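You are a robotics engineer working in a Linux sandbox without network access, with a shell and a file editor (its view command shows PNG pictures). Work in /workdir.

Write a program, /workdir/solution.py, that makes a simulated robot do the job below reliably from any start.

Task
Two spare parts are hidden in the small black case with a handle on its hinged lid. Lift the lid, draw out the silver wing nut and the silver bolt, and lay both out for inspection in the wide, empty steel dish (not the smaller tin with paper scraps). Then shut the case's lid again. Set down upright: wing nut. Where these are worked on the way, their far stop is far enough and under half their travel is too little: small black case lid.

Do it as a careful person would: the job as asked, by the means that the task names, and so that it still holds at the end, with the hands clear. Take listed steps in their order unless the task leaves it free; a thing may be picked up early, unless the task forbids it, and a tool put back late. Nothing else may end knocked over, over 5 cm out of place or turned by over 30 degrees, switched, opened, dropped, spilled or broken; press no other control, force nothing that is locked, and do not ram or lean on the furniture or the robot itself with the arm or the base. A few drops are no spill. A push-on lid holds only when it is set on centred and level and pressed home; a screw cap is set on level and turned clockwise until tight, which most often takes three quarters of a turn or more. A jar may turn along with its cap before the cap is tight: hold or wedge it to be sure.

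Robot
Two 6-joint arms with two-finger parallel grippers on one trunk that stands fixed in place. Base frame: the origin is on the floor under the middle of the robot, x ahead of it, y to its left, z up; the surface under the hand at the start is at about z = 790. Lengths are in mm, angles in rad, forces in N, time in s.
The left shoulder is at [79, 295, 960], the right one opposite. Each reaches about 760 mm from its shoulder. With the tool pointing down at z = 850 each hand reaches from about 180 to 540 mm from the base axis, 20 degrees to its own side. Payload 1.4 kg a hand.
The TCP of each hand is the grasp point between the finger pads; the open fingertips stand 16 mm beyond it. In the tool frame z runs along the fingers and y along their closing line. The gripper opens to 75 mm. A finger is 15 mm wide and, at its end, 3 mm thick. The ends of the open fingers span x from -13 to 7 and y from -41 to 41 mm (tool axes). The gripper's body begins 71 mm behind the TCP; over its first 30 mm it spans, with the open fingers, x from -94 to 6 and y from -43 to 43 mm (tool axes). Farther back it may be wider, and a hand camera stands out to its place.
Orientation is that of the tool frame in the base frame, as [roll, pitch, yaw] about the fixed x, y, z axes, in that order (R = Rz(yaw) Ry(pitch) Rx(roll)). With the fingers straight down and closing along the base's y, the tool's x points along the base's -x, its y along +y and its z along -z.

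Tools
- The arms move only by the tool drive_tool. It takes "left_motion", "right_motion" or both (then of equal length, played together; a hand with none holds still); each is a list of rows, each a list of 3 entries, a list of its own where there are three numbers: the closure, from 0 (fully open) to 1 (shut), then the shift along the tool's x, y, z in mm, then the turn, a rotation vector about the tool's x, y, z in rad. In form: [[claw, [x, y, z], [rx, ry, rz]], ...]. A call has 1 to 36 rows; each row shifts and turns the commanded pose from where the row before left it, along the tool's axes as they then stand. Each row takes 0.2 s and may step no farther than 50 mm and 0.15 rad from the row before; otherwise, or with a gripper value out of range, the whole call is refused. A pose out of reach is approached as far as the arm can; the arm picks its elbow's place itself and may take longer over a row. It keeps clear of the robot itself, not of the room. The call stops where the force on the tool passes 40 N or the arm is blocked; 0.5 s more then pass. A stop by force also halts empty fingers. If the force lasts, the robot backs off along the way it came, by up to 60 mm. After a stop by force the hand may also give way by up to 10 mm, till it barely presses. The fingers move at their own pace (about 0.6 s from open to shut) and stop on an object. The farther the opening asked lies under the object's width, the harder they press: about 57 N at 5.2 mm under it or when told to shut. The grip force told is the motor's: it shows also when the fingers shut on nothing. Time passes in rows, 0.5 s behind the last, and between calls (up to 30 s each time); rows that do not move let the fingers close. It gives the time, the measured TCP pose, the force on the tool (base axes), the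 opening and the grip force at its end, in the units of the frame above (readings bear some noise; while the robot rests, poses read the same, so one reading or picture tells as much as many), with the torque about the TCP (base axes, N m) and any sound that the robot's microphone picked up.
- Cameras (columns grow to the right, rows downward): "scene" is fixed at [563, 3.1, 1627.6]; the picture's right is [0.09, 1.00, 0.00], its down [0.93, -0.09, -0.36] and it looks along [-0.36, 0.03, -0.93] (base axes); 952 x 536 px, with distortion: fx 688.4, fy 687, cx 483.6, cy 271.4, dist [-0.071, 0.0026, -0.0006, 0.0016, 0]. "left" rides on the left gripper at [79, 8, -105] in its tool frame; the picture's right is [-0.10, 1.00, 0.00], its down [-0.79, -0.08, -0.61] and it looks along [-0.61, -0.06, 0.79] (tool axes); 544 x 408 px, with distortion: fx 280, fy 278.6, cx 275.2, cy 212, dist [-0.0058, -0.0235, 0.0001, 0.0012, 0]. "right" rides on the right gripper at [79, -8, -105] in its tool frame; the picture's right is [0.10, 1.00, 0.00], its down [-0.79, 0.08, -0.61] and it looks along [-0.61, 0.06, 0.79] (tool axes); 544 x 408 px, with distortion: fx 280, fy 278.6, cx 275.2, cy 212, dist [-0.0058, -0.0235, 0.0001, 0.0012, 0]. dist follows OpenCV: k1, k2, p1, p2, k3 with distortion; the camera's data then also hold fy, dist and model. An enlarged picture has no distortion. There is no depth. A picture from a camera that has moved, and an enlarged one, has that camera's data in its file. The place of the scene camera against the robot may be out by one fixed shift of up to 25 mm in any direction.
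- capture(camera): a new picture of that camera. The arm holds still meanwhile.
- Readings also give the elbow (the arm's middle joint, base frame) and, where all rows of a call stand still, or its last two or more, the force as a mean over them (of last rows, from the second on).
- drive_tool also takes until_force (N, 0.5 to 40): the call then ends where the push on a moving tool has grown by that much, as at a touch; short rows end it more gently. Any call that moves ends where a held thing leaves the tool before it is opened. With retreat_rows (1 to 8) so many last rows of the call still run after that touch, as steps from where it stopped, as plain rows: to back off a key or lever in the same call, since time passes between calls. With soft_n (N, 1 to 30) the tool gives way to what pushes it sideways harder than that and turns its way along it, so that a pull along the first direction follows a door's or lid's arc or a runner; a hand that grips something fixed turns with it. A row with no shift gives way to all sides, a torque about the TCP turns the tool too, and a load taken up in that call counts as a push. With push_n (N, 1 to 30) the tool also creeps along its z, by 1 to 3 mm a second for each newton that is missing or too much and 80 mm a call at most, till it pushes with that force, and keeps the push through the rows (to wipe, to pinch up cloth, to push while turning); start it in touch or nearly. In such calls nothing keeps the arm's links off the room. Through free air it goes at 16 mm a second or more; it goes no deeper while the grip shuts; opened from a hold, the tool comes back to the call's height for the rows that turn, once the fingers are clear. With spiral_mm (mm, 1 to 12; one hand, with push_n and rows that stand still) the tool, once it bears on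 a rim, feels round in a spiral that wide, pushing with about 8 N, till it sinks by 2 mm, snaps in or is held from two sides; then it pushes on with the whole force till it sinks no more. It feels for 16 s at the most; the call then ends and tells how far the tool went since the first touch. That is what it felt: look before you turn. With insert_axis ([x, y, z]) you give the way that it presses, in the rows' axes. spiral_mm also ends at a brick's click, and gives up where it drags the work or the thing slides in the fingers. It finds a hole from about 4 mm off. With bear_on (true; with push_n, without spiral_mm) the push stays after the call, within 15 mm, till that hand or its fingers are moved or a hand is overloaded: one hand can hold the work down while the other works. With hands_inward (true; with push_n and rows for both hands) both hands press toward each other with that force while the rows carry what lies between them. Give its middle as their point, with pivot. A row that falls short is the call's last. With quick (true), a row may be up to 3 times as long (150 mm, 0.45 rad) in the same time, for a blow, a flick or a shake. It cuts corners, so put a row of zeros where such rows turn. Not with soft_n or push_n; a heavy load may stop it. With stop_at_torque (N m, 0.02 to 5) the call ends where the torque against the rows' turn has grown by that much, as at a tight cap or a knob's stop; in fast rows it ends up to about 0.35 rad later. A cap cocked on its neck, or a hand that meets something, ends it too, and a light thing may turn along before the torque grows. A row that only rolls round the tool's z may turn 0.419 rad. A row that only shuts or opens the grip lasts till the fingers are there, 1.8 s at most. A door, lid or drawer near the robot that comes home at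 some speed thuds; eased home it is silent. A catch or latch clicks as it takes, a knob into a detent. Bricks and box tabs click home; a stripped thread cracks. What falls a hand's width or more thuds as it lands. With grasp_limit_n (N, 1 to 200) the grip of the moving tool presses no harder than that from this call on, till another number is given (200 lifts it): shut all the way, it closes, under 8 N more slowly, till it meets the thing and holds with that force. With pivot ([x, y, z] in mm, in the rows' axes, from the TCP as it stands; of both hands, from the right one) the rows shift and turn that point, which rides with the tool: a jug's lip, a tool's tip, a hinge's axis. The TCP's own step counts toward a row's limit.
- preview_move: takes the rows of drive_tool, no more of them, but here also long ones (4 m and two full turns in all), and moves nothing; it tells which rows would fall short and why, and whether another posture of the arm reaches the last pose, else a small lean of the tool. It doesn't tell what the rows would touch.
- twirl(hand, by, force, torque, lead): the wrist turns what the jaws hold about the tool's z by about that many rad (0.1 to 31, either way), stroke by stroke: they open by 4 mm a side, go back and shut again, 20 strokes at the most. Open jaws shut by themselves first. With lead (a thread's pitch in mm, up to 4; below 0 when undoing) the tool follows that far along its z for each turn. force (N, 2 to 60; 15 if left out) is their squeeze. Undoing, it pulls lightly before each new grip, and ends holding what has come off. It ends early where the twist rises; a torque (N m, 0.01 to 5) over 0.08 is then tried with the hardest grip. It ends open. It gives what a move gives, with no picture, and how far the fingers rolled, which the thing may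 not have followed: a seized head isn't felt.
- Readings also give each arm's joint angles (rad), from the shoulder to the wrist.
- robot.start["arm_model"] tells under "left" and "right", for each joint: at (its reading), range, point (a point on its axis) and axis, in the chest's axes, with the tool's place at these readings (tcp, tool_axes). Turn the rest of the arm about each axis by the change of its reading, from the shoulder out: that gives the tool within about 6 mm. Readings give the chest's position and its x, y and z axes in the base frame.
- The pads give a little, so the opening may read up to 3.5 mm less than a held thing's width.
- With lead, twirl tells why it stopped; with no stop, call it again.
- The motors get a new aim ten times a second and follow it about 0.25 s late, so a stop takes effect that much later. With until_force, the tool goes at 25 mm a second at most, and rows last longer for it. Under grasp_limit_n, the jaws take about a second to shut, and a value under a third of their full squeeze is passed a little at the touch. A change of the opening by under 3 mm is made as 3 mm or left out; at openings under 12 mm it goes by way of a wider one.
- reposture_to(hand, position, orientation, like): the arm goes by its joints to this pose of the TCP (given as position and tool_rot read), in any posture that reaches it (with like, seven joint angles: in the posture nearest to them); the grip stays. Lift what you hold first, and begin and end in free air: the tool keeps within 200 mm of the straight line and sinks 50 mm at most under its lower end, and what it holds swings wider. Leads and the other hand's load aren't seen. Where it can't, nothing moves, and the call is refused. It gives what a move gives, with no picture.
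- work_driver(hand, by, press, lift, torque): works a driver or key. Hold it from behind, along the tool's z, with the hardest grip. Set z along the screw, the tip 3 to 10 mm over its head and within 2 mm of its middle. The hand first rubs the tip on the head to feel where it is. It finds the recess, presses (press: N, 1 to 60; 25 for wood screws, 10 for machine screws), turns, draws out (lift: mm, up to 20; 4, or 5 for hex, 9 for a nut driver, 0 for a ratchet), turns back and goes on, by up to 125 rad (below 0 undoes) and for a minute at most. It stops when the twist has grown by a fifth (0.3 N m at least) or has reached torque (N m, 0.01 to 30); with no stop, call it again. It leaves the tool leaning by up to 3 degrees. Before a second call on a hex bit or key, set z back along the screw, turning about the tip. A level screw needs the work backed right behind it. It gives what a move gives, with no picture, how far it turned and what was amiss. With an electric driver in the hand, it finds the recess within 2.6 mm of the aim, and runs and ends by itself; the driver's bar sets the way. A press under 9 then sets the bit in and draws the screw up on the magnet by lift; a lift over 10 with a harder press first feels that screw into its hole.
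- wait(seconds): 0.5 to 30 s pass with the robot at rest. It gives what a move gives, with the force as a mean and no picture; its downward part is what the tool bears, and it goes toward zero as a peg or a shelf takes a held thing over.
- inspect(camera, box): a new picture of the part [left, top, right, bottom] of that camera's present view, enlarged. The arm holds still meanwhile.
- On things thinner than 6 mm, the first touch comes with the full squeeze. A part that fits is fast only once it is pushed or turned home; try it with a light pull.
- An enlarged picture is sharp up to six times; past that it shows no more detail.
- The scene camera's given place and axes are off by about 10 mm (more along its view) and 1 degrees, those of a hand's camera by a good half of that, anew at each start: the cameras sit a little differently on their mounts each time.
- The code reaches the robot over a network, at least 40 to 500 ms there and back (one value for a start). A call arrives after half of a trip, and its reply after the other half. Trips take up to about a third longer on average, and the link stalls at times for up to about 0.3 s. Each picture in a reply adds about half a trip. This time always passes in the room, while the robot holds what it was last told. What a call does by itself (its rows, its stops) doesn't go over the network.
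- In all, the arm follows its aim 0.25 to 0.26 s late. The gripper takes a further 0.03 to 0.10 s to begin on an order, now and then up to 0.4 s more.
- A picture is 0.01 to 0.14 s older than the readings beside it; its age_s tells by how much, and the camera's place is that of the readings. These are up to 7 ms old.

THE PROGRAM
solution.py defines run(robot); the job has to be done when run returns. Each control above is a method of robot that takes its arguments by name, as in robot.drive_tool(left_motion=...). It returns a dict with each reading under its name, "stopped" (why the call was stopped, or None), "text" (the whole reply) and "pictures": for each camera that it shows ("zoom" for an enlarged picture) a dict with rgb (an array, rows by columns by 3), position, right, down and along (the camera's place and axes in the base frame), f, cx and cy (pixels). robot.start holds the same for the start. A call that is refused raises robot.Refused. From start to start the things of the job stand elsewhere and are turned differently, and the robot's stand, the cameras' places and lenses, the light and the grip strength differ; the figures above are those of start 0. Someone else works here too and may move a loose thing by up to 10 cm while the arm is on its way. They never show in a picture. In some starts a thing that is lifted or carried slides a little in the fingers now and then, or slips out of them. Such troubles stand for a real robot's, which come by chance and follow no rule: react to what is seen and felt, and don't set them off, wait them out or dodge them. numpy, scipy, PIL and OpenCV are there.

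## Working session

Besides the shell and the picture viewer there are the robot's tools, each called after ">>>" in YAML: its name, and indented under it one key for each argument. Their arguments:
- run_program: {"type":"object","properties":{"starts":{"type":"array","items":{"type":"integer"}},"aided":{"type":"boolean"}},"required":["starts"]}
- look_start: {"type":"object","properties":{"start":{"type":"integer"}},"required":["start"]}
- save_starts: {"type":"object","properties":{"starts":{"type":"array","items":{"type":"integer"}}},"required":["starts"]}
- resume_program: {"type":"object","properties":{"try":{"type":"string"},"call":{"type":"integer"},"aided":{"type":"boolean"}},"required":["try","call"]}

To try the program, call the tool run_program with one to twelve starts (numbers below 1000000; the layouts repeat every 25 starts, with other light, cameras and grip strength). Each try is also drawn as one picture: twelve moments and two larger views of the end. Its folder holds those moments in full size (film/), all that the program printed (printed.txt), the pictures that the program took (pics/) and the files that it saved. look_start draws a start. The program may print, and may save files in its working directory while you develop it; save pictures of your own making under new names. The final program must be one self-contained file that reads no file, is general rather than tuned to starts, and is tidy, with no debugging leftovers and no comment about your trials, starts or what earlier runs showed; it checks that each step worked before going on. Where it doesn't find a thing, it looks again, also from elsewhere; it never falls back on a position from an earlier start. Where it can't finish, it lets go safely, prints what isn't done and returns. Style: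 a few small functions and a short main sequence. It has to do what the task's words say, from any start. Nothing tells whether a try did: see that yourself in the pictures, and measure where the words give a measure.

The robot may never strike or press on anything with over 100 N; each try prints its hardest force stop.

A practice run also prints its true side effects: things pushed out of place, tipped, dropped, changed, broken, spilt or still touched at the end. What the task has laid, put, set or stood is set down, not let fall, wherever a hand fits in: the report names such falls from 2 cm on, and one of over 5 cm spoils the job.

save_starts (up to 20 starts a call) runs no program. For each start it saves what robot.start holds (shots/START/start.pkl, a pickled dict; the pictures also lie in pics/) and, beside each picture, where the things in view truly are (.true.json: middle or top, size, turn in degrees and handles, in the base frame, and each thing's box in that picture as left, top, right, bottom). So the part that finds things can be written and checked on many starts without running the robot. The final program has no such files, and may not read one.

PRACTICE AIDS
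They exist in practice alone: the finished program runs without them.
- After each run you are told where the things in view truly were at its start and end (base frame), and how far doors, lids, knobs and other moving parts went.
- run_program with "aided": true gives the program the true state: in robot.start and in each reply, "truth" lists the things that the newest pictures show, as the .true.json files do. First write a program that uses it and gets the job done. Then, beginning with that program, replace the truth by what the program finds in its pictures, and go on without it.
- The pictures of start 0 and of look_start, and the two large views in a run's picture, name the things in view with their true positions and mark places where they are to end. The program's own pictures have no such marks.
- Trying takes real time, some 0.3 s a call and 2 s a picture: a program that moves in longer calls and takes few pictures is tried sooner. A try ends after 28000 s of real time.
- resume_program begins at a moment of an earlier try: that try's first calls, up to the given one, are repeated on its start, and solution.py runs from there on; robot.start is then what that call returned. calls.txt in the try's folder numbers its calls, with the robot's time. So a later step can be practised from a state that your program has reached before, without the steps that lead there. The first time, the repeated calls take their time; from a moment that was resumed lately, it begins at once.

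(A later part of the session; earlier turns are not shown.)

```bash
cd /workdir && cat src/plan.py src/parts.py src/fingers.py
```

```text
# ---------------------------------------------------------------- what is known, and planning with it

CARRY = TABLE + 64.0  # fingertips at this height pass over the walls of case and dish
LOW = 25.0  # and at this height above their grip they pass over a part
LEANS = (-33, -22, -5, 5, 15, 25, 32)  # degrees; the camera's side of the hand sinks as they grow
MOST_LEAN, MOST_TILT = 56, 26  # of the hand over a floor, and of a nut that is to settle upright
Lying = namedtuple("Lying", "spot rest")
Grasp = namedtuple("Grasp", "tool held hold")
Move = namedtuple("Move", "arm part grasp place")


def hand_points(opening):
    """Points all over fingers, gripper body and hand camera, in the tool frame."""
    points = [block(np.linspace(-94, 6, 9), np.linspace(-45, 45, 7), (-71, -100, -130)),
              block((60, 82, 104), (-22, 0, 22), (-90, -112, -134))]
    for z in np.arange(TIP, -70, -6.0):
        back = np.interp(-z, [-16, -12.5, 24.5, 60], [-3.5, -8.5, -40.7, -70])
        outer = opening / 2 + np.interp(-z, [-16, 12.5, 44.5, 71], [2.5, 7.8, 21, 30])
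        points.append(block(np.linspace(back, 6.5, int(3 - back / 8)), (-outer, outer), [z]))
    return np.vstack(points)


def hover(tool):
    """The pose above, with the fingertips at carrying height."""
    low = above(tool, LOW)
    return shift(z=CARRY - apply(low, (0, 0, TIP))[2]) @ low


def gripping(hold, yaw, lean, roll=0, aside=0):
    """A leaning tool with the lowest part of its pads at a hold, in the frame of the part's spot."""
    tool = turn("z", yaw) @ turn("x", roll) @ tool_at((0, 0, 0), 0, -lean)
    tool = shift(z=hold.rise - apply(tool, FINGER[3:6] * (1, 0, 1))[:, 2].min()) @ tool
    middle = apply(tool, (min(-1, lean / 6), 0, 0))
    middle += tool[:3, 2] * (hold.point[2] - middle[2]) / tool[2, 2]
    return shift(*hold.point[:2]) @ turn("z", hold.yaw) @ shift(-middle[0], aside - middle[1]) @ tool


@lru_cache(maxsize=None)
def grasp_choices(part, hold):
    """Ways to take a part by one of its holds, each with a cost."""
    choices, rolls = [], (0, -4, 4, -8, 8, -14, 14) if hold.opening < 40 else [0]
    for yaw, lean in product((0, 180), LEANS):
        held = inv(gripping(hold, yaw, lean)) @ part.rests[hold.rest]
        for roll, aside in product(rolls, (0, -3, 3, -5.5, 5.5)):
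            cost = hold.cost + ((lean - 8) / 20) ** 2 + abs(roll) / 30 + (aside / 5.5) ** 2
            choices.append((Grasp(gripping(hold, yaw, lean, roll, aside), held, hold), cost))
    return choices


def setting_down(part, grasp, rest):
    """The tool in the frame of the spot where it lets a part go, or None if it cannot lean that far."""
    tool = part.rests[rest] @ inv(grasp.held)
    lean = np.degrees(np.arctan2(-tool[2, 0], -tool[2, 2]))
    tilt = np.clip(lean, LEANS[0], MOST_LEAN) - lean
    if abs(tilt) > MOST_TILT or abs(tool[2, 1]) > 0.3:
        return None
    tool = pose(rotation=Rot.from_rotvec(np.radians(-tilt) * tool[:3, 1]).as_matrix()) @ tool
    return shift(z=-apply(tool @ grasp.held, part.points)[:, 2].min()) @ tool


def gap_to_box(points, middle, half):
    beyond = np.abs(points - middle) - half
    return np.linalg.norm(np.maximum(beyond, 0), axis=-1) + np.minimum(beyond.max(axis=-1), 0)


class Bench:
    """Where the case, its lid, the dish, the parts and free places on the table were last seen."""

    def __init__(self):
        self.case, self.lid, self.dish, self.parts, self.free = None, 0.0, None, {}, []

    def beside_case(self, points):
        return gap_to_box(apply(inv(self.case), points)[..., :2], 0, (38.5, 68.5))

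    def from_dish_middle(self, points):
        return np.linalg.norm(apply(inv(self.dish), points)[..., :2], axis=-1)

    def holder(self, spot):
        """What a thing at this spot lies in or on."""
        if self.beside_case(spot[:3, 3]) < 0:
            return "case"
        return "dish" if self.from_dish_middle(spot[:3, 3]) < FLOOR_RADIUS + 3 else "table"

    def floor(self, holder):
        return self.case @ shift(z=CASE_FLOOR) if holder == "case" else self.dish @ shift(z=DISH_FLOOR)

    def mouth(self, holder):
        """The rim through which the floor of the case or the dish is seen."""
        if holder == "case":
            return apply(self.case, block((-37.5, 37.5), (-67.5, 67.5), [35]))
        return apply(self.dish, circle(RIM_RADIUS - 3, RIM_HEIGHT))

    def bodies(self, but=None, holders=True):
        """Convex bodies of all parts but one and, if asked for, of case and dish."""
        bodies = [apply(spot @ part.rests[rest], body) for part, (spot, rest) in self.parts.items()
                  for body in part.bodies if part is not but]
        if holders:
            bodies += [apply(self.case @ lid_frame(self.lid), body) for body in [LID] + BARS]
            bodies += [apply(self.case, BASE), apply(self.dish, DISH)]
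        return bodies

    def update(self, holder, frame):
        """Note a new pose of the case or the dish; what lies in it goes along."""
        for part, (spot, rest) in self.parts.items():
            if self.holder(spot) == holder:
                self.parts[part] = Lying(frame @ inv(getattr(self, holder)) @ spot, rest)
        setattr(self, holder, frame)

    def clearance(self, points, but=None, holder=None):
        """Least distance of each set of points from case, lid, dish and all parts but one.

        With a holder named, the points have to keep to its side of the walls.
        """
        in_lid = apply(inv(self.case @ lid_frame(self.lid)), points)
        case_z, dish_z = (apply(inv(frame), points)[..., 2] for frame in (self.case, self.dish))
        wall = np.interp(dish_z, [DISH_FLOOR, RIM_HEIGHT], [FLOOR_RADIUS + 2, RIM_RADIUS - 2])
        outside = {"case": self.beside_case(points), "dish": self.from_dish_middle(points) - wall}
        from_case, from_dish = (np.abs(gap) if not holder else -gap if name == holder else gap
                                for name, gap in outside.items())
        gaps = [np.maximum(from_case - 1.5, case_z - 36), np.maximum(from_dish - 3, dish_z - RIM_HEIGHT - 1),
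                gap_to_box(in_lid, (0, 0, 42), (41, 71, 6)), gap_to_box(in_lid, (0, 0, 64), (4, 40, 18))]
        for part, (spot, rest) in self.parts.items():
            if part is not but:
                local = apply(inv(spot @ part.rests[rest]), points)
                gaps += [gap_to_box(local, (body.min(0) + body.max(0)) / 2, np.ptp(body, axis=0) / 2)
                         for body in part.bodies]
        return np.min(gaps, axis=(0, -1))

    def route(self, arm, goal, points, but=None):
        """A way to a pose that the arm can follow and on which these points touch nothing."""
        ends = np.array([arm.aim, goal])
        need = min(10, self.clearance(apply(ends, points), but).min() - 1)
        middle = ends[:, :3, 3].mean(0)
        neutral = arm.facing(middle)
        for height, back, turning in product((0, 110, 170, 220), (0, 50, 110), (False, True)):
            via = [shift(*-back * arm.outward(T[:3, 3]), max(0, TABLE + height - T[2, 3])) @ T for T in ends]
            if turning:
                via.insert(1, shift(*(via[0] + via[1])[:3, 3] / 2 - middle) @ neutral)
            way = np.array(through([arm.aim] + via + [goal], 12))
            if arm.reaches(*way[2:]) and self.clearance(apply(way, points), but).min() > need:
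                return [T for T, before in zip(via + [goal], [arm.aim] + via) if apart(T, before) > 0.1] or [goal]
        raise Trouble(f"there is no free way for the {arm.side} arm to {goal[:3, 3].round()}")

    def comfort(self, arm, tools, opening, part, holder, least):
        """How much room the arm has at each tool pose and above it; minus infinity where it has too little."""
        gaps = self.clearance(apply(tools, hand_points(opening)), part, holder)
        comfort, good = np.full(len(tools), -np.inf), gaps > least
        for barred in arm.barred:
            good &= [apart(T, barred) > 75 for T in tools]
        if good.any():
            room = arm.chain.room(tools[good], bent=True)
            hovers = [hover(T) for T in tools[good][room > 0.08]]
            room[room > 0.08] = np.minimum(room[room > 0.08], arm.chain.room(hovers, bent=True) if hovers else 0)
            merit = np.minimum(np.where(gaps < 1, 2 * gaps - 4, gaps / 3 - 0.3)[good], np.minimum(room / 0.08 - 1, 2))
            comfort[good] = np.where(room > 0.08, merit, -np.inf)
        return comfort

    def places(self, arm, part, grasp, holder, rest):
        """Places in the dish or on the table where the arm can set a part down, the best first."""
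        tool = setting_down(part, grasp, rest)
        if holder == "dish":
            spots = [self.floor("dish") @ shift(x, y) for x, y in product(range(-33, 34, 11), repeat=2)
                     if 20 < np.hypot(x, y) < 35]
        else:
            spots = [T for T in (shift(x, y, TABLE) for x, y in self.free) if self.holder(T) == "table"]
        if tool is None or not spots:
            return []
        spots = np.array([spot @ turn("z", yaw) for spot, yaw in product(spots, range(0, 360, 20))])
        room = self.clearance(apply(spots @ part.rests[rest], part.points), part)
        good = room > (12 if holder == "dish" else 24)
        spots, room, tools = spots[good], room[good], spots[good] @ tool
        if not good.any():
            return []
        comfort = self.comfort(arm, tools, max(grasp.hold.opening, 27), part, holder, 3)
        turning = np.array([np.linalg.norm(rotvec(T[:3, :3] @ arm.facing(T[:3, 3])[:3, :3].T)) for T in tools])
        cost = 0.3 * turning + self.from_dish_middle(spots[:, :3, 3]) / 300 - comfort - np.minimum(room, 45) / 30
        return [Lying(spots[i], rest) for i in np.argsort(cost) if np.isfinite(cost[i])]

    def hidden(self, points, eyes):
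        """For each place of a camera, the share of these points that lie behind the wall of the case."""
        points, eyes = apply(inv(self.case), points)[None], apply(inv(self.case), eyes)[:, None]
        crossing = points + (eyes - points) * (36 - points[..., 2:]) / (eyes - points)[..., 2:]
        return ((np.abs(crossing[..., :2]) > (37, 67)).any(-1) & (np.abs(points[..., :2]) < (38, 68)).all(-1)).mean(-1)

    def grasps(self, arms, part, lying):
        """Arms and grasps that can take a part from where it lies, the easiest of each kind, with their costs."""
        best = {}
        for arm, hold in product(arms, part.holds[lying.rest]):
            grasps, costs = zip(*grasp_choices(part, hold))
            tools = np.array([lying.spot @ grasp.tool for grasp in grasps])
            hidden = self.hidden(apply(lying.spot @ part.rests[lying.rest], part.points),
                                 (tools @ arm.mount)[:, :3, 3] + (0, 0, LOW))
            comfort = self.comfort(arm, tools, hold.opening, part, self.holder(lying.spot), -2)
            for cost, grasp in zip(costs + 1.5 * hidden - comfort, grasps):
                kind = arm, grasp.held.tobytes()
                if cost < best.get(kind, [np.inf])[0]:
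                    best[kind] = cost, arm, grasp
        return sorted(best.values(), key=lambda option: option[0])

    def gain(self, arm, part, grasp):
        """A place that brings a held part on: upright in the dish, or upright at least."""
        holders = ["dish"] if grasp.hold.rest == UPRIGHT else ["dish", "table"]
        return next((place for holder in holders for place in self.places(arm, part, grasp, holder, UPRIGHT)), None)

    def relay(self, arms, arm, part, grasp):
        """A place on the table from which a new grasp brings a held part on, even if it lands a little askew."""
        tried = []
        for place in self.places(arm, part, grasp, "table", grasp.hold.rest):
            if len(tried) < 14 and all(apart(place.spot, spot) > 75 for spot in tried):
                tried.append(place.spot)
                askew = (place._replace(spot=place.spot @ turn("z", yaw)) for yaw in (-10, 10))
                if all(self.direct_move(self.grasps(arms, part, lying), part) for lying in askew):
                    return place
        return None

    def any_place(self, arm, part, grasp):
        return next(iter(self.places(arm, part, grasp, "table", grasp.hold.rest)), None)

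    def direct_move(self, options, part):
        for cost, arm, grasp in options:
            place = cost < options[0][0] + (1.5 if grasp.hold.rest == UPRIGHT else 5) and self.gain(arm, part, grasp)
            if place:
                return Move(arm, part, grasp, place)
        return None

    def next_move(self, arms, part):
        """A move that brings a part on, at once or by way of the table; None if there is none."""
        options, kinds = self.grasps(arms, part, self.parts[part]), {}
        for _, arm, grasp in options:
            kinds.setdefault((arm, grasp.hold, grasp.held[:3, 1].round().astype(int).tobytes()), (arm, grasp))
        relays = (Move(arm, part, grasp, find(arm, part, grasp))
                  for find in (partial(self.relay, arms), self.any_place) for arm, grasp in kinds.values())
        return self.direct_move(options, part) or next((move for move in relays if move.place), None)
# ---------------------------------------------------------------- the two parts

# Where the fingers shut on a lying part: at a point, closing along y after a turn by yaw, with their
# tips on the floor or `rise` mm above it. `slack` is how far they may miss the point along the pads,
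# and `rest` is the way in which the part lies.
Hold = namedtuple("Hold", "point yaw rise width opening slack cost rest")


class Part:
    """A spare part: convex bodies and lines in its own frame, and the ways in which it can lie.

    The frame's origin is under its middle as it stands, x runs along its length and z up.
    """

    def __init__(self, name, bodies, faces, rests, holds, clear_match, thread=None):
        self.name, self.bodies, self.faces, self.points = name, bodies, faces, np.vstack(bodies)
        self.rests, self.holds, self.clear_match, self.thread = rests, holds, clear_match, thread
        self.radius = np.abs(self.points[:, 0]).max()

    def lines(self, view, frame):
        """Points on its visible edges, in its own frame, and their normals in the picture."""
        gap = 1.5 * view.scale(frame[:3, 3])
        hulls = [cv2.convexHull(view.project(apply(frame, body)).astype(np.float32)) for body in self.bodies]
        found = []
        for body, hull in zip(self.bodies, hulls):
            points, normals = outline(view, apply(frame, body), gap)
            free = [all(cv2.pointPolygonTest(other, tuple(p), False) < 0 for other in hulls if other is not hull)
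                    for p in view.project(points)]
            found.append((points[free], normals[free]))
        eye = apply(inv(frame), view.camera[:3, 3])
        for ring, facing in self.faces:
            if facing * eye[2] > 0.3 * np.linalg.norm(eye):
                found.append(along_line(view, apply(frame, ring), gap * 0.7))
        points, normals = (np.vstack(column) for column in zip(*found))
        return apply(inv(frame), points), normals


def wing(side):
    shape = [(6.6, 3.3), (13.8, 9), (17, 13), (18.4, 15.8), (18, 18), (15, 19), (12.5, 17.6), (5.3, 9.5)]
    return np.array([[side * x, y, z] for x, z in shape for y in (-1.3, 1.3)])


def lying_rod(radius, ends, corners):
    """A rod along x that lies, head and tip, on a level surface."""
    rod = np.vstack([circle(radius, end, corners)[:, [2, 0, 1]] for end in ends])
    return apply(shift(z=6.8) @ turn("y", -3.5), rod)


UPRIGHT, FLAT, WINGS_DOWN, ON_ONE_WING = range(4)
NUT = Part(
    "wing nut", bodies=[np.vstack([circle(7.7, 0, 20), circle(6, 9.3, 20)]), wing(1), wing(-1)],
    faces=[(circle(3.9, 9.3), 1), (circle(5.9, 9.3), 1), (circle(3.9, 0), -1), (circle(7.6, 0), -1)],
    rests=[np.eye(4)] + [shift(z=z) @ turn(axis, angle) @ shift(z=-5)
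                         for z, axis, angle in ((6, "x", -90), (7.5, "x", -114), (9, "y", 50))],
    holds=[[Hold((0, 0, 5), 0, 0, 13, 30, 3.5, 0, UPRIGHT)]
           + [Hold((x, 0, 14), 0, 9, 2.6, 15, 4, 2, UPRIGHT) for x in (-14, 14)],
           [Hold((0, 10, 6), 90, 0, 38, 50, 2.5, 0, FLAT), Hold((0, 0, 6), 0, 0, 13, 30, 3, 0, FLAT)],
           [Hold((0, 9.5, 3), 90, 0, 38, 50, 2.5, 0, WINGS_DOWN), Hold((0, 0, 6), 0, 0, 13, 30, 3, 0, WINGS_DOWN)],
           [Hold((-2, 0, 24), 0, 19, 2.6, 18, 5, 0, ON_ONE_WING)]],
    clear_match=0.47)
BOLT = Part(
    "bolt", bodies=[lying_rod(4.7, (-28.4, 21.6), 20), lying_rod(9.6, (21.6, 28.2), 6)], faces=[],
    rests=[np.eye(4)],
    holds=[[Hold((3, 0, 6), 0, 0, 10, 27, 9, 0, UPRIGHT), Hold((-10, 0, 6), 0, 0, 10, 27, 8, 1.2, UPRIGHT),
            Hold((0, 0, 6), 90, 0, 58, 72, 3.5, 2.5, UPRIGHT)]],
    clear_match=0.5, thread=apply(shift(z=6.8) @ turn("y", -3.5), [[x, 0, 0] for x in np.linspace(-26, 19, 24)]))


def part_scores(view, fields, part, frame, moves):
    """How well a part matches the picture at a pose, after each of several moves in the base frame."""
    def match(field, points, normals):
        pixels = view.project(apply(moves @ frame, points))
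        return agreement(field, pixels, normals).sum(-1) / np.maximum(sample(view.clear, pixels).sum(-1), 0.75 * len(points))

    score = match(fields[0], *part.lines(view, frame))
    if part.thread is None:
        return score
    line = view.project(apply(frame, part.thread))
    way = np.tile((line[-1] - line[0]) / np.linalg.norm(line[-1] - line[0]), (len(line), 1))
    return 0.62 * score + 0.38 * match(fields[1], part.thread, way)


def find_part(view, part, ground, reach, depth=2.0, rest=None):
    """The part's best match on a level surface around the origin of `ground`: pose, way of lying, score.

    With a way of lying given, `ground` is about where and how the part is expected.
    Else the rarer ways of lying need a better match.
    """
    mm = view.scale(ground[:3, 3])
    thread = edge_field(view, 0, mm, 0.02, detail=0.25 * mm)
    coarse, fine = ([edge_field(view, blur * mm, spread * mm), thread] for blur, spread in ((0.6, 1.0), (0.5, 0.3)))
    grid = np.mgrid[-reach:reach + 1:2, -reach:reach + 1:2, 0:1].reshape(3, -1).T
    moves = twists(np.c_[grid @ ground[:3, :3].T, 0 * grid])
    ways = product(range(len(part.rests)), range(0, 360, 10)) if rest is None else product([rest], range(-24, 25, 8))
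    doubt, tries = 0.02 * (rest is None), []
    for rest, yaw in ways:
        scores = part_scores(view, coarse, part, ground @ turn("z", yaw) @ part.rests[rest], moves)
        tries.append((scores.max() - doubt * rest, moves[scores.argmax()] @ ground @ turn("z", yaw), rest))
    fits = []
    for _, spot, rest in sorted(tries, key=lambda t: -t[0])[:10]:
        sight = spot[:3, 3] - view.camera[:3, 3]
        sight = inv(spot)[:3, :3] @ sight / abs(sight @ spot[:3, 2])

        def moved(rows):
            return spot @ twists(np.c_[rows[:, :2], 0 * rows[:, :3], rows[:, 2]] + np.outer(rows[:, 3], np.r_[sight, 0, 0, 0]))

        def score(rows):
            return part_scores(view, fine, part, spot @ part.rests[rest], moved(rows) @ inv(spot)) - 0.01 * (rows[:, 3] / depth) ** 2

        v, best = climb(score, np.zeros(4), [1, 1, 0.05, depth])
        fits.append((best - doubt * rest, moved(v[None])[0], rest))
    best, spot, rest = max(fits, key=lambda f: f[0])
    return spot, rest, best
# ---------------------------------------------------------------- the hand in its own picture

# A finger's outline as its camera sees it: x, y outward from the pad, z (tool frame).
FINGER = np.array([[6.5, 21.2, -44.5], [6.5, 7.8, -12.5], [6.5, 2.5, 16], [6.5, 0.2, 16], [-3.5, 0.2, 16],
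                   [-8.5, 0.2, 12.5], [-17.4, 0.3, 1.2], [-29.5, 1, -11.2], [-40.7, 1.8, -24.5]])
TIP = 16.0


def finger(opening, side, points=FINGER):
    return (points + [0, opening / 2, 0]) * [1, side, 1]


def hide_hand(view, opening):
    root = np.r_[FINGER[:2], FINGER[6:], [[6.5, 0, -60], [6.5, 30, -64], [-70, 0, -60], [-70, 28, -60]]]
    for side in (-1, 1):
        view.hide(apply(view.tool, finger(opening, side, FINGER[1:7])), 1.5)
        view.hide(apply(view.tool, finger(opening, side, root)), 1.5)
    view.hide(apply(view.tool, [[x, y, z] for x in (-20, 15) for y in (-70, 70) for z in (-90, -64)]))


def step_score(view, pixels, normals, gap):
    """Evidence for an outline: how much of it is lighter just outside than just inside."""
    light, dark = (sample(view.grey, pixels + k * gap * normals) for k in (1, -1))
    seen = np.minimum(*(sample(view.clear, pixels + k * gap * normals) for k in (1, -1))) > 0.99
    step = np.clip(np.log((light + 10) / (dark + 10)) / 0.7, -1, 1)
    return ((step - 0.25) * seen).sum(-1)


def fit_mount(view, opening):
    """The hand camera's true pose in the tool frame, from the outline of the fingers."""
    lines = [along_line(view, apply(view.tool, finger(opening, side)[::-side]), 3.0) for side in (-1, 1)]
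    points, normals = (np.vstack(part) for part in zip(*lines))
    local = apply(inv(view.camera), points)
    tries = np.mgrid[-14:15:2, -14:15:2, -20:21:4].reshape(3, -1).T
    pixels = view.project(apply(view.camera, local + tries[:, None]))
    first = shift(*tries[step_score(view, pixels, normals, 3).argmax()])

    def placed(v):
        return apply(view.camera @ twist(v) @ first, local)

    v, share = fit_edges(view, lambda v: (placed, normals), [6, 6, 6, 0.01, 0.01, 0.01], (6, 4, 2, 2))
    return inv(view.tool) @ view.camera @ inv(twist(v) @ first), share
```

```bash
cd /workdir && cat src/vision.py src/case.py src/dish.py src/table.py
```

```text
# ---------------------------------------------------------------- pictures

class View:
    """A picture freed of lens distortion, with its camera's pose in the base frame."""

    def __init__(self, picture, mount=np.eye(4)):
        axes = np.array([picture["right"], picture["down"], picture["along"]], float).T
        self.given = pose(picture["position"], Rot.from_matrix(axes).as_matrix())
        self.camera = self.given @ mount
        f = picture["f"]
        self.K = np.array([[f, 0, picture["cx"]], [0, picture.get("fy", f), picture["cy"]], [0, 0, 1]])
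        rgb = np.asarray(picture["rgb"], np.float32)
        self.clear = np.ones(rgb.shape[:2], np.float32)
        if picture.get("dist") is not None:
            maps = cv2.initUndistortRectifyMap(self.K, np.array(picture["dist"], float), None, self.K,
                                               rgb.shape[1::-1], cv2.CV_32FC1)
            rgb = np.maximum(cv2.remap(rgb, *maps, cv2.INTER_CUBIC, borderMode=cv2.BORDER_REPLICATE), 0)
            self.clear = cv2.remap(self.clear, *maps, cv2.INTER_NEAREST)
        self.rgb, self.grey = rgb, rgb.mean(axis=2)
        self.tool = None

    def project(self, points):
        local = (np.asarray(points, float) - self.camera[:3, 3]) @ self.camera[:3, :3]
        return local[..., :2] / np.maximum(local[..., 2:], 1.0) * self.K[[0, 1], [0, 1]] + self.K[:2, 2]

    def on_plane(self, pixels, frame, height=0.0):
        """Where the rays of these pixels meet a level plane of a frame, in that frame."""
        eye = inv(frame) @ self.camera
        flat = (np.asarray(pixels, float) - self.K[:2, 2]) / self.K[[0, 1], [0, 1]]
        rays = flat @ eye[:3, :2].T + eye[:3, 2]
        return eye[:3, 3] + rays * (height - eye[2, 3]) / rays[..., 2:]

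    def scale(self, point):
        """Pixels per mm at a point, or at each of several."""
        return self.K[0, 0] / np.maximum((point - self.camera[:3, 3]) @ self.camera[:3, 2], 1.0)

    def hide(self, points, margin=2.0):
        """Mark what lies behind a convex body as not visible."""
        self.clear = self.clear * (1 - self.cover(points, margin))

    def cover(self, points, margin=0.0):
        mask = np.zeros(self.grey.shape, np.uint8)
        hull = cv2.convexHull(np.clip(self.project(points), -2e4, 2e4).astype(np.float32))
        hull = np.round(hull * 16).astype(np.int32)
        cv2.fillConvexPoly(mask, hull, 1, shift=4)
        if margin:
            width = int(np.ceil(2 * margin * self.scale(np.mean(points, axis=0))))
            cv2.polylines(mask, [hull], True, 1, min(width, 200), shift=4)
        return mask

    def from_above(self, frame, xs, ys, height=0.0):
        """The picture laid onto a level plane of a frame: brightness and visibility, [x, y]."""
        grid = np.stack(np.broadcast_arrays(xs[:, None], ys[None], height), -1)
        pixels = self.project(apply(frame, grid))
        return sample(self.grey, pixels), sample(self.clear, pixels) > 0.99


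def sample(image, pixels):
    """Image values at any pixel positions; zero outside."""
    flat = np.clip(np.reshape(pixels, (-1, 2)), -9, 9999).astype(np.float32)
    rows = np.pad(flat, ((0, 1024 - len(flat) % 1024), (0, 0))).reshape(-1, 1024, 2)
    values = cv2.remap(image, rows, None, cv2.INTER_LINEAR).reshape((-1,) + image.shape[2:])
    return values[:len(flat)].reshape(np.shape(pixels)[:-1] + image.shape[2:])


def along_line(view, points, gap):
    """Points every few pixels along a line in space, with the line's normals in the picture."""
    pixels = view.project(points)
    run = np.r_[0, np.cumsum(np.linalg.norm(np.diff(pixels, axis=0), axis=1) + 1e-9)]
    at = np.arange(gap / 2, min(run[-1], 2e4), gap)
    k = np.searchsorted(run, at) - 1
    scale = view.scale(points)
    behind, ahead = (at - run[k]) * scale[k + 1], (run[k + 1] - at) * scale[k]
    share = (behind / (behind + ahead))[:, None]
    way = (pixels[k + 1] - pixels[k]) / (run[k + 1] - run[k])[:, None]
    return points[k] * (1 - share) + points[k + 1] * share, way[:, ::-1] * [1, -1]


def outline(view, points, gap=4.0):
    """Points on the outline of a convex body, with outward normals in the picture."""
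    order = cv2.convexHull(view.project(points).astype(np.float32), returnPoints=False).ravel()
    return along_line(view, points[np.r_[order, order[0]]], gap)


def find_steps(view, pixels, normals, reach):
    """How far along each normal the picture steps from dark to light, and how clear the step is."""
    steps = np.arange(-reach - 2, reach + 2.01, 0.5)
    lines = pixels[:, None] + steps[:, None] * normals[:, None]
    side = normals[:, None, ::-1] * [1, -1]
    profile = sum(sample(view.grey, lines + k * side) for k in (-1, 0, 1)) / 3
    rise = gaussian_filter1d(profile, 1.6, axis=1, order=1, mode="nearest")
    rise *= sample(view.clear, lines) > 0.99
    merit = rise / (np.roll(profile, 4, axis=1) + 60) * np.exp(-0.5 * (steps / (reach + 1)) ** 2)
    row = np.arange(len(pixels))
    k = 4 + merit[:, 4:-4].argmax(axis=1)
    for _ in range(2):
        k += (rise[row, k + 1] > rise[row, k]).astype(int) - (rise[row, k - 1] > rise[row, k])
    a, b, c = rise[row, k - 1], rise[row, k], rise[row, k + 1]
    peak = np.clip(0.5 * (a - c) / np.minimum(a - 2 * b + c, -1e-6), -1, 1)
    return steps[k] + 0.5 * peak, np.clip(b / 4 - 0.3, 0, 1) * (np.minimum(a, c) > 0)


def fit_edges(view, edges, spread, reaches, finder=find_steps):
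    """Fit a model to the edges of a picture.

    edges(v) gives, for the model's parameters v, a function from parameters to points in space
    and those points' normals in the picture; spread says how far each parameter may stray.
    Returns the parameters and the share of the points that lie on an edge.
    """
    spread = np.array(spread, float)
    v, share = np.zeros(len(spread)), 0.0
    for reach in reaches:
        points, normals = edges(v)
        pixels = view.project(points(v))
        seen = sample(view.clear, pixels) > 0.99
        if seen.sum() < 20:
            return v, 0.0
        offset, weight = finder(view, pixels, normals, reach)
        J = np.stack([((view.project(points(v + d)) - pixels) * normals).sum(1) / 0.01
                      for d in np.diag(0.01 * spread)], axis=1)
        step = np.zeros(len(v))
        for loose in (reach, reach / 2, reach / 4, reach / 4, reach / 6, reach / 6):
            w = seen * weight / (1 + ((offset - J @ step) / loose) ** 2) ** 2 / (0.5 + reach / 4) ** 2
            step = np.linalg.solve(J.T @ (J * w[:, None]) + np.eye(len(v)), J.T @ (w * offset) - v / spread)
        v = v + step * spread
        share = np.mean((np.abs(offset - J @ step) < 1.0)[seen] & (weight[seen] > 0))
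    return v, share


def edge_field(view, blur, spread, faint=0.03, detail=None):
    """Direction of the picture's edges, whichever side is lighter, as (cos, sin) of twice the normal's angle.

    With `detail`, only what is finer than that many pixels counts.
    """
    smooth = cv2.GaussianBlur(np.log(view.grey + 20), (0, 0), max(blur, 0.6))
    if detail:
        smooth -= cv2.GaussianBlur(smooth, (0, 0), max(detail, 0.8))
    gy, gx = np.array(np.gradient(smooth)) * max(blur, 0.6) * 2.5 * view.clear
    tensor = cv2.GaussianBlur(np.dstack([gx * gx - gy * gy, 2 * gx * gy, gx * gx + gy * gy]), (0, 0), spread)
    return (tensor[..., :2] / (tensor[..., 2:] + (2 * faint) ** 2) * view.clear[..., None]).astype(np.float32)


def agreement(field, pixels, normals):
    """For each point, 1 on an edge with this normal, -1 on one across it, 0 on a plain surface."""
    doubled = np.stack([normals[:, 0] ** 2 - normals[:, 1] ** 2, 2 * normals[:, 0] * normals[:, 1]], -1)
    return (sample(field, pixels) * doubled.astype(np.float32)).sum(-1)


def climb(score, v, steps, rounds=12):
    """Parameters near v with a higher score; score takes rows of parameters."""
    v, steps = np.array(v, float), np.array(steps, float)
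    ways = np.mgrid[(slice(-1, 2),) * len(v)].reshape(len(v), -1).T
    for _ in range(rounds):
        scores = score(v + ways * steps)
        best = scores.argmax()
        v = v + ways[best] * steps
        steps *= 0.9 if ways[best].any() else 0.5
    return v, scores[best]


def twists(rows):
    """Poses from rows of shifts and rotation vectors."""
    T = np.tile(np.eye(4), (len(rows), 1, 1))
    T[:, :3, :3], T[:, :3, 3] = Rot.from_rotvec(rows[:, 3:6]).as_matrix(), rows[:, :3]
    return T


def circle(radius, z, count=48):
    a = np.linspace(0, 2 * np.pi, count + 1)
    return np.c_[radius * np.cos(a), radius * np.sin(a), np.full(count + 1, z)]
# ---------------------------------------------------------------- the case

# Case frame: origin in the middle of its foot, x toward the hinge, z up.
HINGE = np.array([41.0, 0.0, 36.0])
HANDLE = np.array([0.0, 0.0, 78.0])
LID_EDGE = np.array([-41.0, 0.0, 41.0])
CASE_FLOOR = 4.0
CaseFit = namedtuple("CaseFit", "evidence share frame lid")


def rounded_block(half_x, half_y, low, high, corner, low_edge, high_edge):
    """Points on a block with rounded corners and edges."""
    points = []
    for z, edge, up in ((low, low_edge, 1), (high, high_edge, -1)):
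        for b in np.linspace(0, np.pi / 2, 4):
            radius = corner - edge * (1 - np.sin(b))
            for a in np.radians(np.arange(7.5, 360, 15)):
                points.append([np.sign(np.cos(a)) * (half_x - corner) + radius * np.cos(a),
                               np.sign(np.sin(a)) * (half_y - corner) + radius * np.sin(a),
                               z + up * edge * (1 - np.cos(b))])
    return np.array(points)


def block(xs, ys, zs):
    return np.array([[x, y, z] for x in xs for y in ys for z in zs], float)


BASE = rounded_block(40.1, 69.8, 0, 35, 5, 2, 0)
LID = rounded_block(40.7, 70.6, 36.6, 47.6, 4.8, 2.8, 3.5)
BARS = [block((-4, 4), ys, zs) for ys, zs in (((-40, 40), (72, 82)), ((-40, -30), (46, 80)), ((30, 40), (46, 80)))]


def lid_frame(angle):
    return shift(*HINGE) @ turn("y", angle) @ shift(*-HINGE)


def case_outline(view, frame, angle, lowest=12):
    """Edge points of base and lid, each in its own frame, and their normals from dark to light in the picture.

    The foot of the base melts into its shadow; the front lip of the shut lid is lighter than the gap under it.
    """
    lid = frame @ lid_frame(angle)
    eye = apply(inv(lid), view.camera[:3, 3])
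    handle = np.max([view.cover(apply(lid, bar)) for bar in BARS], axis=0) * (eye[2] > 42)
    front_seen = angle < 20 and eye[0] + 41 < -0.22 * (eye[2] - 36)
    found = []
    for own, body, other in ((frame, BASE, view.cover(apply(lid, LID), 1)), (lid, LID, view.cover(apply(frame, BASE)))):
        points, normals = outline(view, apply(own, body), 3.0)
        free = sample((handle | other).astype(np.float32), view.project(points) + 1.5 * normals) < 0.01
        points = apply(inv(own), points)
        lip = ~free & (body is LID and front_seen) & (points[:, 0] < -38) & (np.abs(points[:, 1]) < 64)
        in_gap = (angle > 20) & (np.hypot(*(points - HINGE)[:, ::2].T) < 9) & (np.abs(points[:, 1]) < 64)
        sharp = lip | free & (points[:, 2] > lowest) & ~in_gap
        found.append((points[sharp], np.where(lip[:, None], -normals, normals)[sharp]))
    return found[0][0], found[1][0], np.vstack([found[0][1], found[1][1]])


def dark_area(view, frame, angle):
    """Pixels that are darker than the table inside the case's silhouette, less those that are not."""
    grey, seen = view.from_above(frame, *[np.arange(-160, 161, 8.0)] * 2)
    table = np.percentile(grey[seen], 70) if seen.any() else 255
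    inside = view.cover(apply(frame, BASE)) | view.cover(apply(frame @ lid_frame(angle), LID))
    dark = np.clip((0.62 - view.grey / table) / 0.15, -1, 1)
    return (dark * inside * view.clear).sum()


def rough_fits(view, frame, angles, yaws, search):
    """The two best separate matches of the case on the level plane of a guess, each a pose and a lid angle."""
    gap = max(3, 4 * view.scale(frame[:3, 3]))
    moves = np.mgrid[-search:search + 1:4, -search:search + 1:4, 0:1].reshape(3, -1).T
    ways, scores = list(product(angles, yaws)), []
    for angle, yaw in ways:
        base, lid, normals = case_outline(view, frame @ turn("z", yaw), angle, lowest=-1)
        points = apply(turn("z", yaw), np.vstack([base, apply(lid_frame(angle), lid)]))[::3]
        scores.append(step_score(view, view.project(apply(frame, points + moves[:, None])), normals[::3], gap))
    scores = np.array(scores)
    for _ in range(2):
        way, move = np.unravel_index(scores.argmax(), scores.shape)
        scores[:, np.linalg.norm(moves - moves[move], axis=1) < 15] = -np.inf
        yield frame @ shift(*moves[move]) @ turn("z", ways[way][1]), ways[way][0]


def fit_case(view, frame, angle):
    """Pose of the case and angle of its lid very near a guess, and the share of its edges that fit."""
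    def edges(v):
        base, lid, normals = case_outline(view, frame @ twist(v), angle + v[6])
        return (lambda u: apply(frame @ twist(u), np.vstack([base, apply(lid_frame(angle + u[6]), lid)]))), normals

    reaches = [max(2, round(r * view.scale(frame[:3, 3]))) for r in (9, 7, 5, 3, 2, 1, 1)]
    v, share = fit_edges(view, edges, [9, 9, 7, 0.05, 0.05, 0.06, 5 if 20 < angle < 97 else 0.3], reaches)
    length = sample(view.clear, view.project(edges(v)[0](v))).sum()
    frame, angle = frame @ twist(v), angle + v[6]
    return CaseFit((share - 0.6) * length + dark_area(view, frame, angle) / 150, share, frame, angle)


def read_case(view, frame, search=24, yaws=(0,), heights=range(-18, 19, 9), lids=([0], range(42, 96, 4), [100])):
    """The best fit of the case with its lid in one of several ranges: shut, ajar or at its stop."""
    fits = (fit_case(view, *rough) for height, angles in product(heights, lids)
            for rough in rough_fits(view, frame @ shift(z=height), angles, yaws, search))
    return max(fits, key=lambda fit: fit.evidence - 15 * np.sum((fit.frame - frame)[:3, 3] ** 2) / search ** 2)


def search_case(view):
    """The case anywhere on the table, or None."""
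    xs, ys = np.arange(200, 700, 2.0), np.arange(-450, 500, 2.0)
    grey, seen = view.from_above(np.eye(4), xs, ys, TABLE + 40)
    dark = (seen & (grey < 0.55 * np.percentile(grey[seen], 65))).astype(np.uint8)
    dark = cv2.morphologyEx(cv2.morphologyEx(dark, cv2.MORPH_CLOSE, np.ones((5, 5))), cv2.MORPH_OPEN, np.ones((7, 7)))
    fits = []
    for blob in cv2.findContours(dark, cv2.RETR_EXTERNAL, cv2.CHAIN_APPROX_NONE)[0]:
        if 5000 < 4 * cv2.contourArea(blob) < 32000:
            (j, i), _, _ = cv2.minAreaRect(blob)
            guess = shift(xs[0] + 2 * i, ys[0] + 2 * j, TABLE)
            fit = read_case(view, guess, 48, range(-48, 49, 8), (-20, 0, 20), ([0], [66, 74, 82], [100]))
            if fit.share > 0.85 and sample(view.clear, view.project(apply(fit.frame, BASE))).mean() > 0.9:
                fits.append(fit)
    return max(fits, key=lambda fit: fit.share, default=None)
# ---------------------------------------------------------------- the dish

# Dish frame: origin in the middle of its foot, z up.
RIM_RADIUS, RIM_HEIGHT = 74.0, 41.0
FLOOR_RADIUS, DISH_FLOOR = 63.5, 14.0
DISH = np.vstack([circle(RIM_RADIUS, RIM_HEIGHT), circle(FLOOR_RADIUS, 0)])


def dish_lines(view, frame):
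    """Visible points on the dish's rim and round its floor, in its own frame, and their normals in the picture."""
    gap = 5 * view.scale(frame[:3, 3])
    rim, floor = (along_line(view, apply(frame, circle(*c)), gap)
                  for c in ((RIM_RADIUS, RIM_HEIGHT), (FLOOR_RADIUS, DISH_FLOOR)))
    inside = np.linalg.norm(view.on_plane(view.project(floor[0]), frame, RIM_HEIGHT)[:, :2], axis=1) < RIM_RADIUS - 3
    return apply(inv(frame), np.vstack([rim[0], floor[0][inside]])), np.vstack([rim[1], floor[1][inside]])


def find_ridges(view, pixels, normals, reach):
    """How far along each normal the picture changes most, and how clearly."""
    steps = np.arange(-reach - 4, reach + 4.01, 0.5)
    lines = pixels[:, None] + steps[:, None] * normals[:, None]
    side = normals[:, None, ::-1] * [1, -1]
    profile = np.log(sum(sample(view.grey, lines + k * side) for k in (-1, 0, 1)) / 3 + 20)
    change = np.abs(gaussian_filter1d(profile, 1.2, axis=1, order=1, mode="nearest")) * (sample(view.clear, lines) > 0.99)
    change = gaussian_filter1d(change, 3.0, axis=1, mode="nearest")
    k = 8 + (change * np.exp(-0.5 * (steps / (reach + 1)) ** 2))[:, 8:-8].argmax(axis=1)
    return steps[k], np.clip(change[np.arange(len(k)), k] / 0.02 - 0.3, 0, 1)


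def fit_dish(view, frame, search=30.0, depth=6.0):
    """Pose of the dish near a guess, and the share of its lines that lie on edges."""
    mm = view.scale(frame[:3, 3])
    field = edge_field(view, 0.7 * mm, 2 * mm)
    for reach in (search, 12):
        points, normals = dish_lines(view, frame)
        moves = np.mgrid[-reach:reach + 1:3, -reach:reach + 1:3, -depth:depth + 1:depth].reshape(3, -1).T
        score = agreement(field, view.project(apply(frame, points + moves[:, None])), normals).sum(1)
        frame = frame @ shift(*moves[score.argmax()])

    def edges(v):
        points, normals = dish_lines(view, frame @ twist(np.r_[v, 0]))
        return (lambda u: apply(frame @ twist(np.r_[u, 0]), points)), normals

    reaches = [max(2, round(r * mm)) for r in (5, 4, 3, 2, 2)]
    v, _ = fit_edges(view, edges, [6, 6, depth, 0.04, 0.04], reaches, find_ridges)
    frame = frame @ twist(np.r_[v, 0])
    points, normals = dish_lines(view, frame)
    pixels = view.project(apply(frame, points))
    seen = sample(view.clear, pixels) > 0.99
    hits = agreement(edge_field(view, 0.5 * mm, mm), pixels, normals)[seen] > 0.4
    return frame, hits.sum() / max(seen.sum(), 60)


def search_dish(view):
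    """The dish anywhere on the table, or None."""
    middle = shift(420, 0, TABLE)
    mm = view.scale(middle[:3, 3])
    field = edge_field(view, 0.7 * mm, 3 * mm)
    points, normals = dish_lines(view, middle)
    spots = np.mgrid[-160:201:5, -400:401:5, 0:1].reshape(3, -1).T
    scores = agreement(field, view.project(apply(middle, points + spots[:, None])), normals).sum(1)
    fits = []
    for _ in range(4):
        best = spots[scores.argmax()]
        fits.append(fit_dish(view, middle @ shift(*best), 24, 25))
        scores[np.linalg.norm(spots - best, axis=1) < 60] = -np.inf
    frame, share = max(fits, key=lambda fit: fit[1])
    return frame if share > 0.7 else None
# ---------------------------------------------------------------- the table

GRID = np.mgrid[160:720:2, -520:520:2].transpose(1, 2, 0).astype(float)


def table_edges(view):
    """How steeply the brightness changes at each cell of the table; unseen cells count as edges."""
    grey, seen = view.from_above(np.eye(4), GRID[:, 0, 0], GRID[0, :, 1], TABLE)
    return np.where(seen, np.hypot(*np.gradient(cv2.GaussianBlur(np.log(grey + 20), (0, 0), 1.0))), 1.0)


def free_spots(edges, case, dish):
    """Plain places on the table beside the case and the dish, no nearer to the robot than these stand."""
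    room = 2 * cv2.distanceTransform((edges < 0.045).astype(np.uint8), cv2.DIST_L2, 5)
    (case_x, case_y), (dish_x, dish_y) = case[:2, 3], dish[:2, 3]
    low = min(case_x - 40, dish_x - FLOOR_RADIUS) + 25, min(dish_y, case_y - 190)
    high = max(case_x, dish_x) + 40, max(dish_y, case_y + 190)
    good = (room > 34) & ((GRID > low) & (GRID < high)).all(-1)
    return GRID[::10, ::10][good[::10, ::10]]


def new_things(before, edges):
    """Places on the table where edges have appeared, the clearest first."""
    fresh = np.clip(edges - cv2.dilate(before, np.ones((3, 3))) - 0.03, 0, 0.08) * (edges < 1)
    mass, places = cv2.GaussianBlur(fresh, (0, 0), 5), []
    while mass.max() > 0.002 and len(places) < 4:
        x, y = GRID[np.unravel_index(mass.argmax(), mass.shape)]
        mass[np.linalg.norm(GRID - (x, y), axis=-1) < 40] = 0
        places.append(shift(x, y, TABLE))
    return places
```

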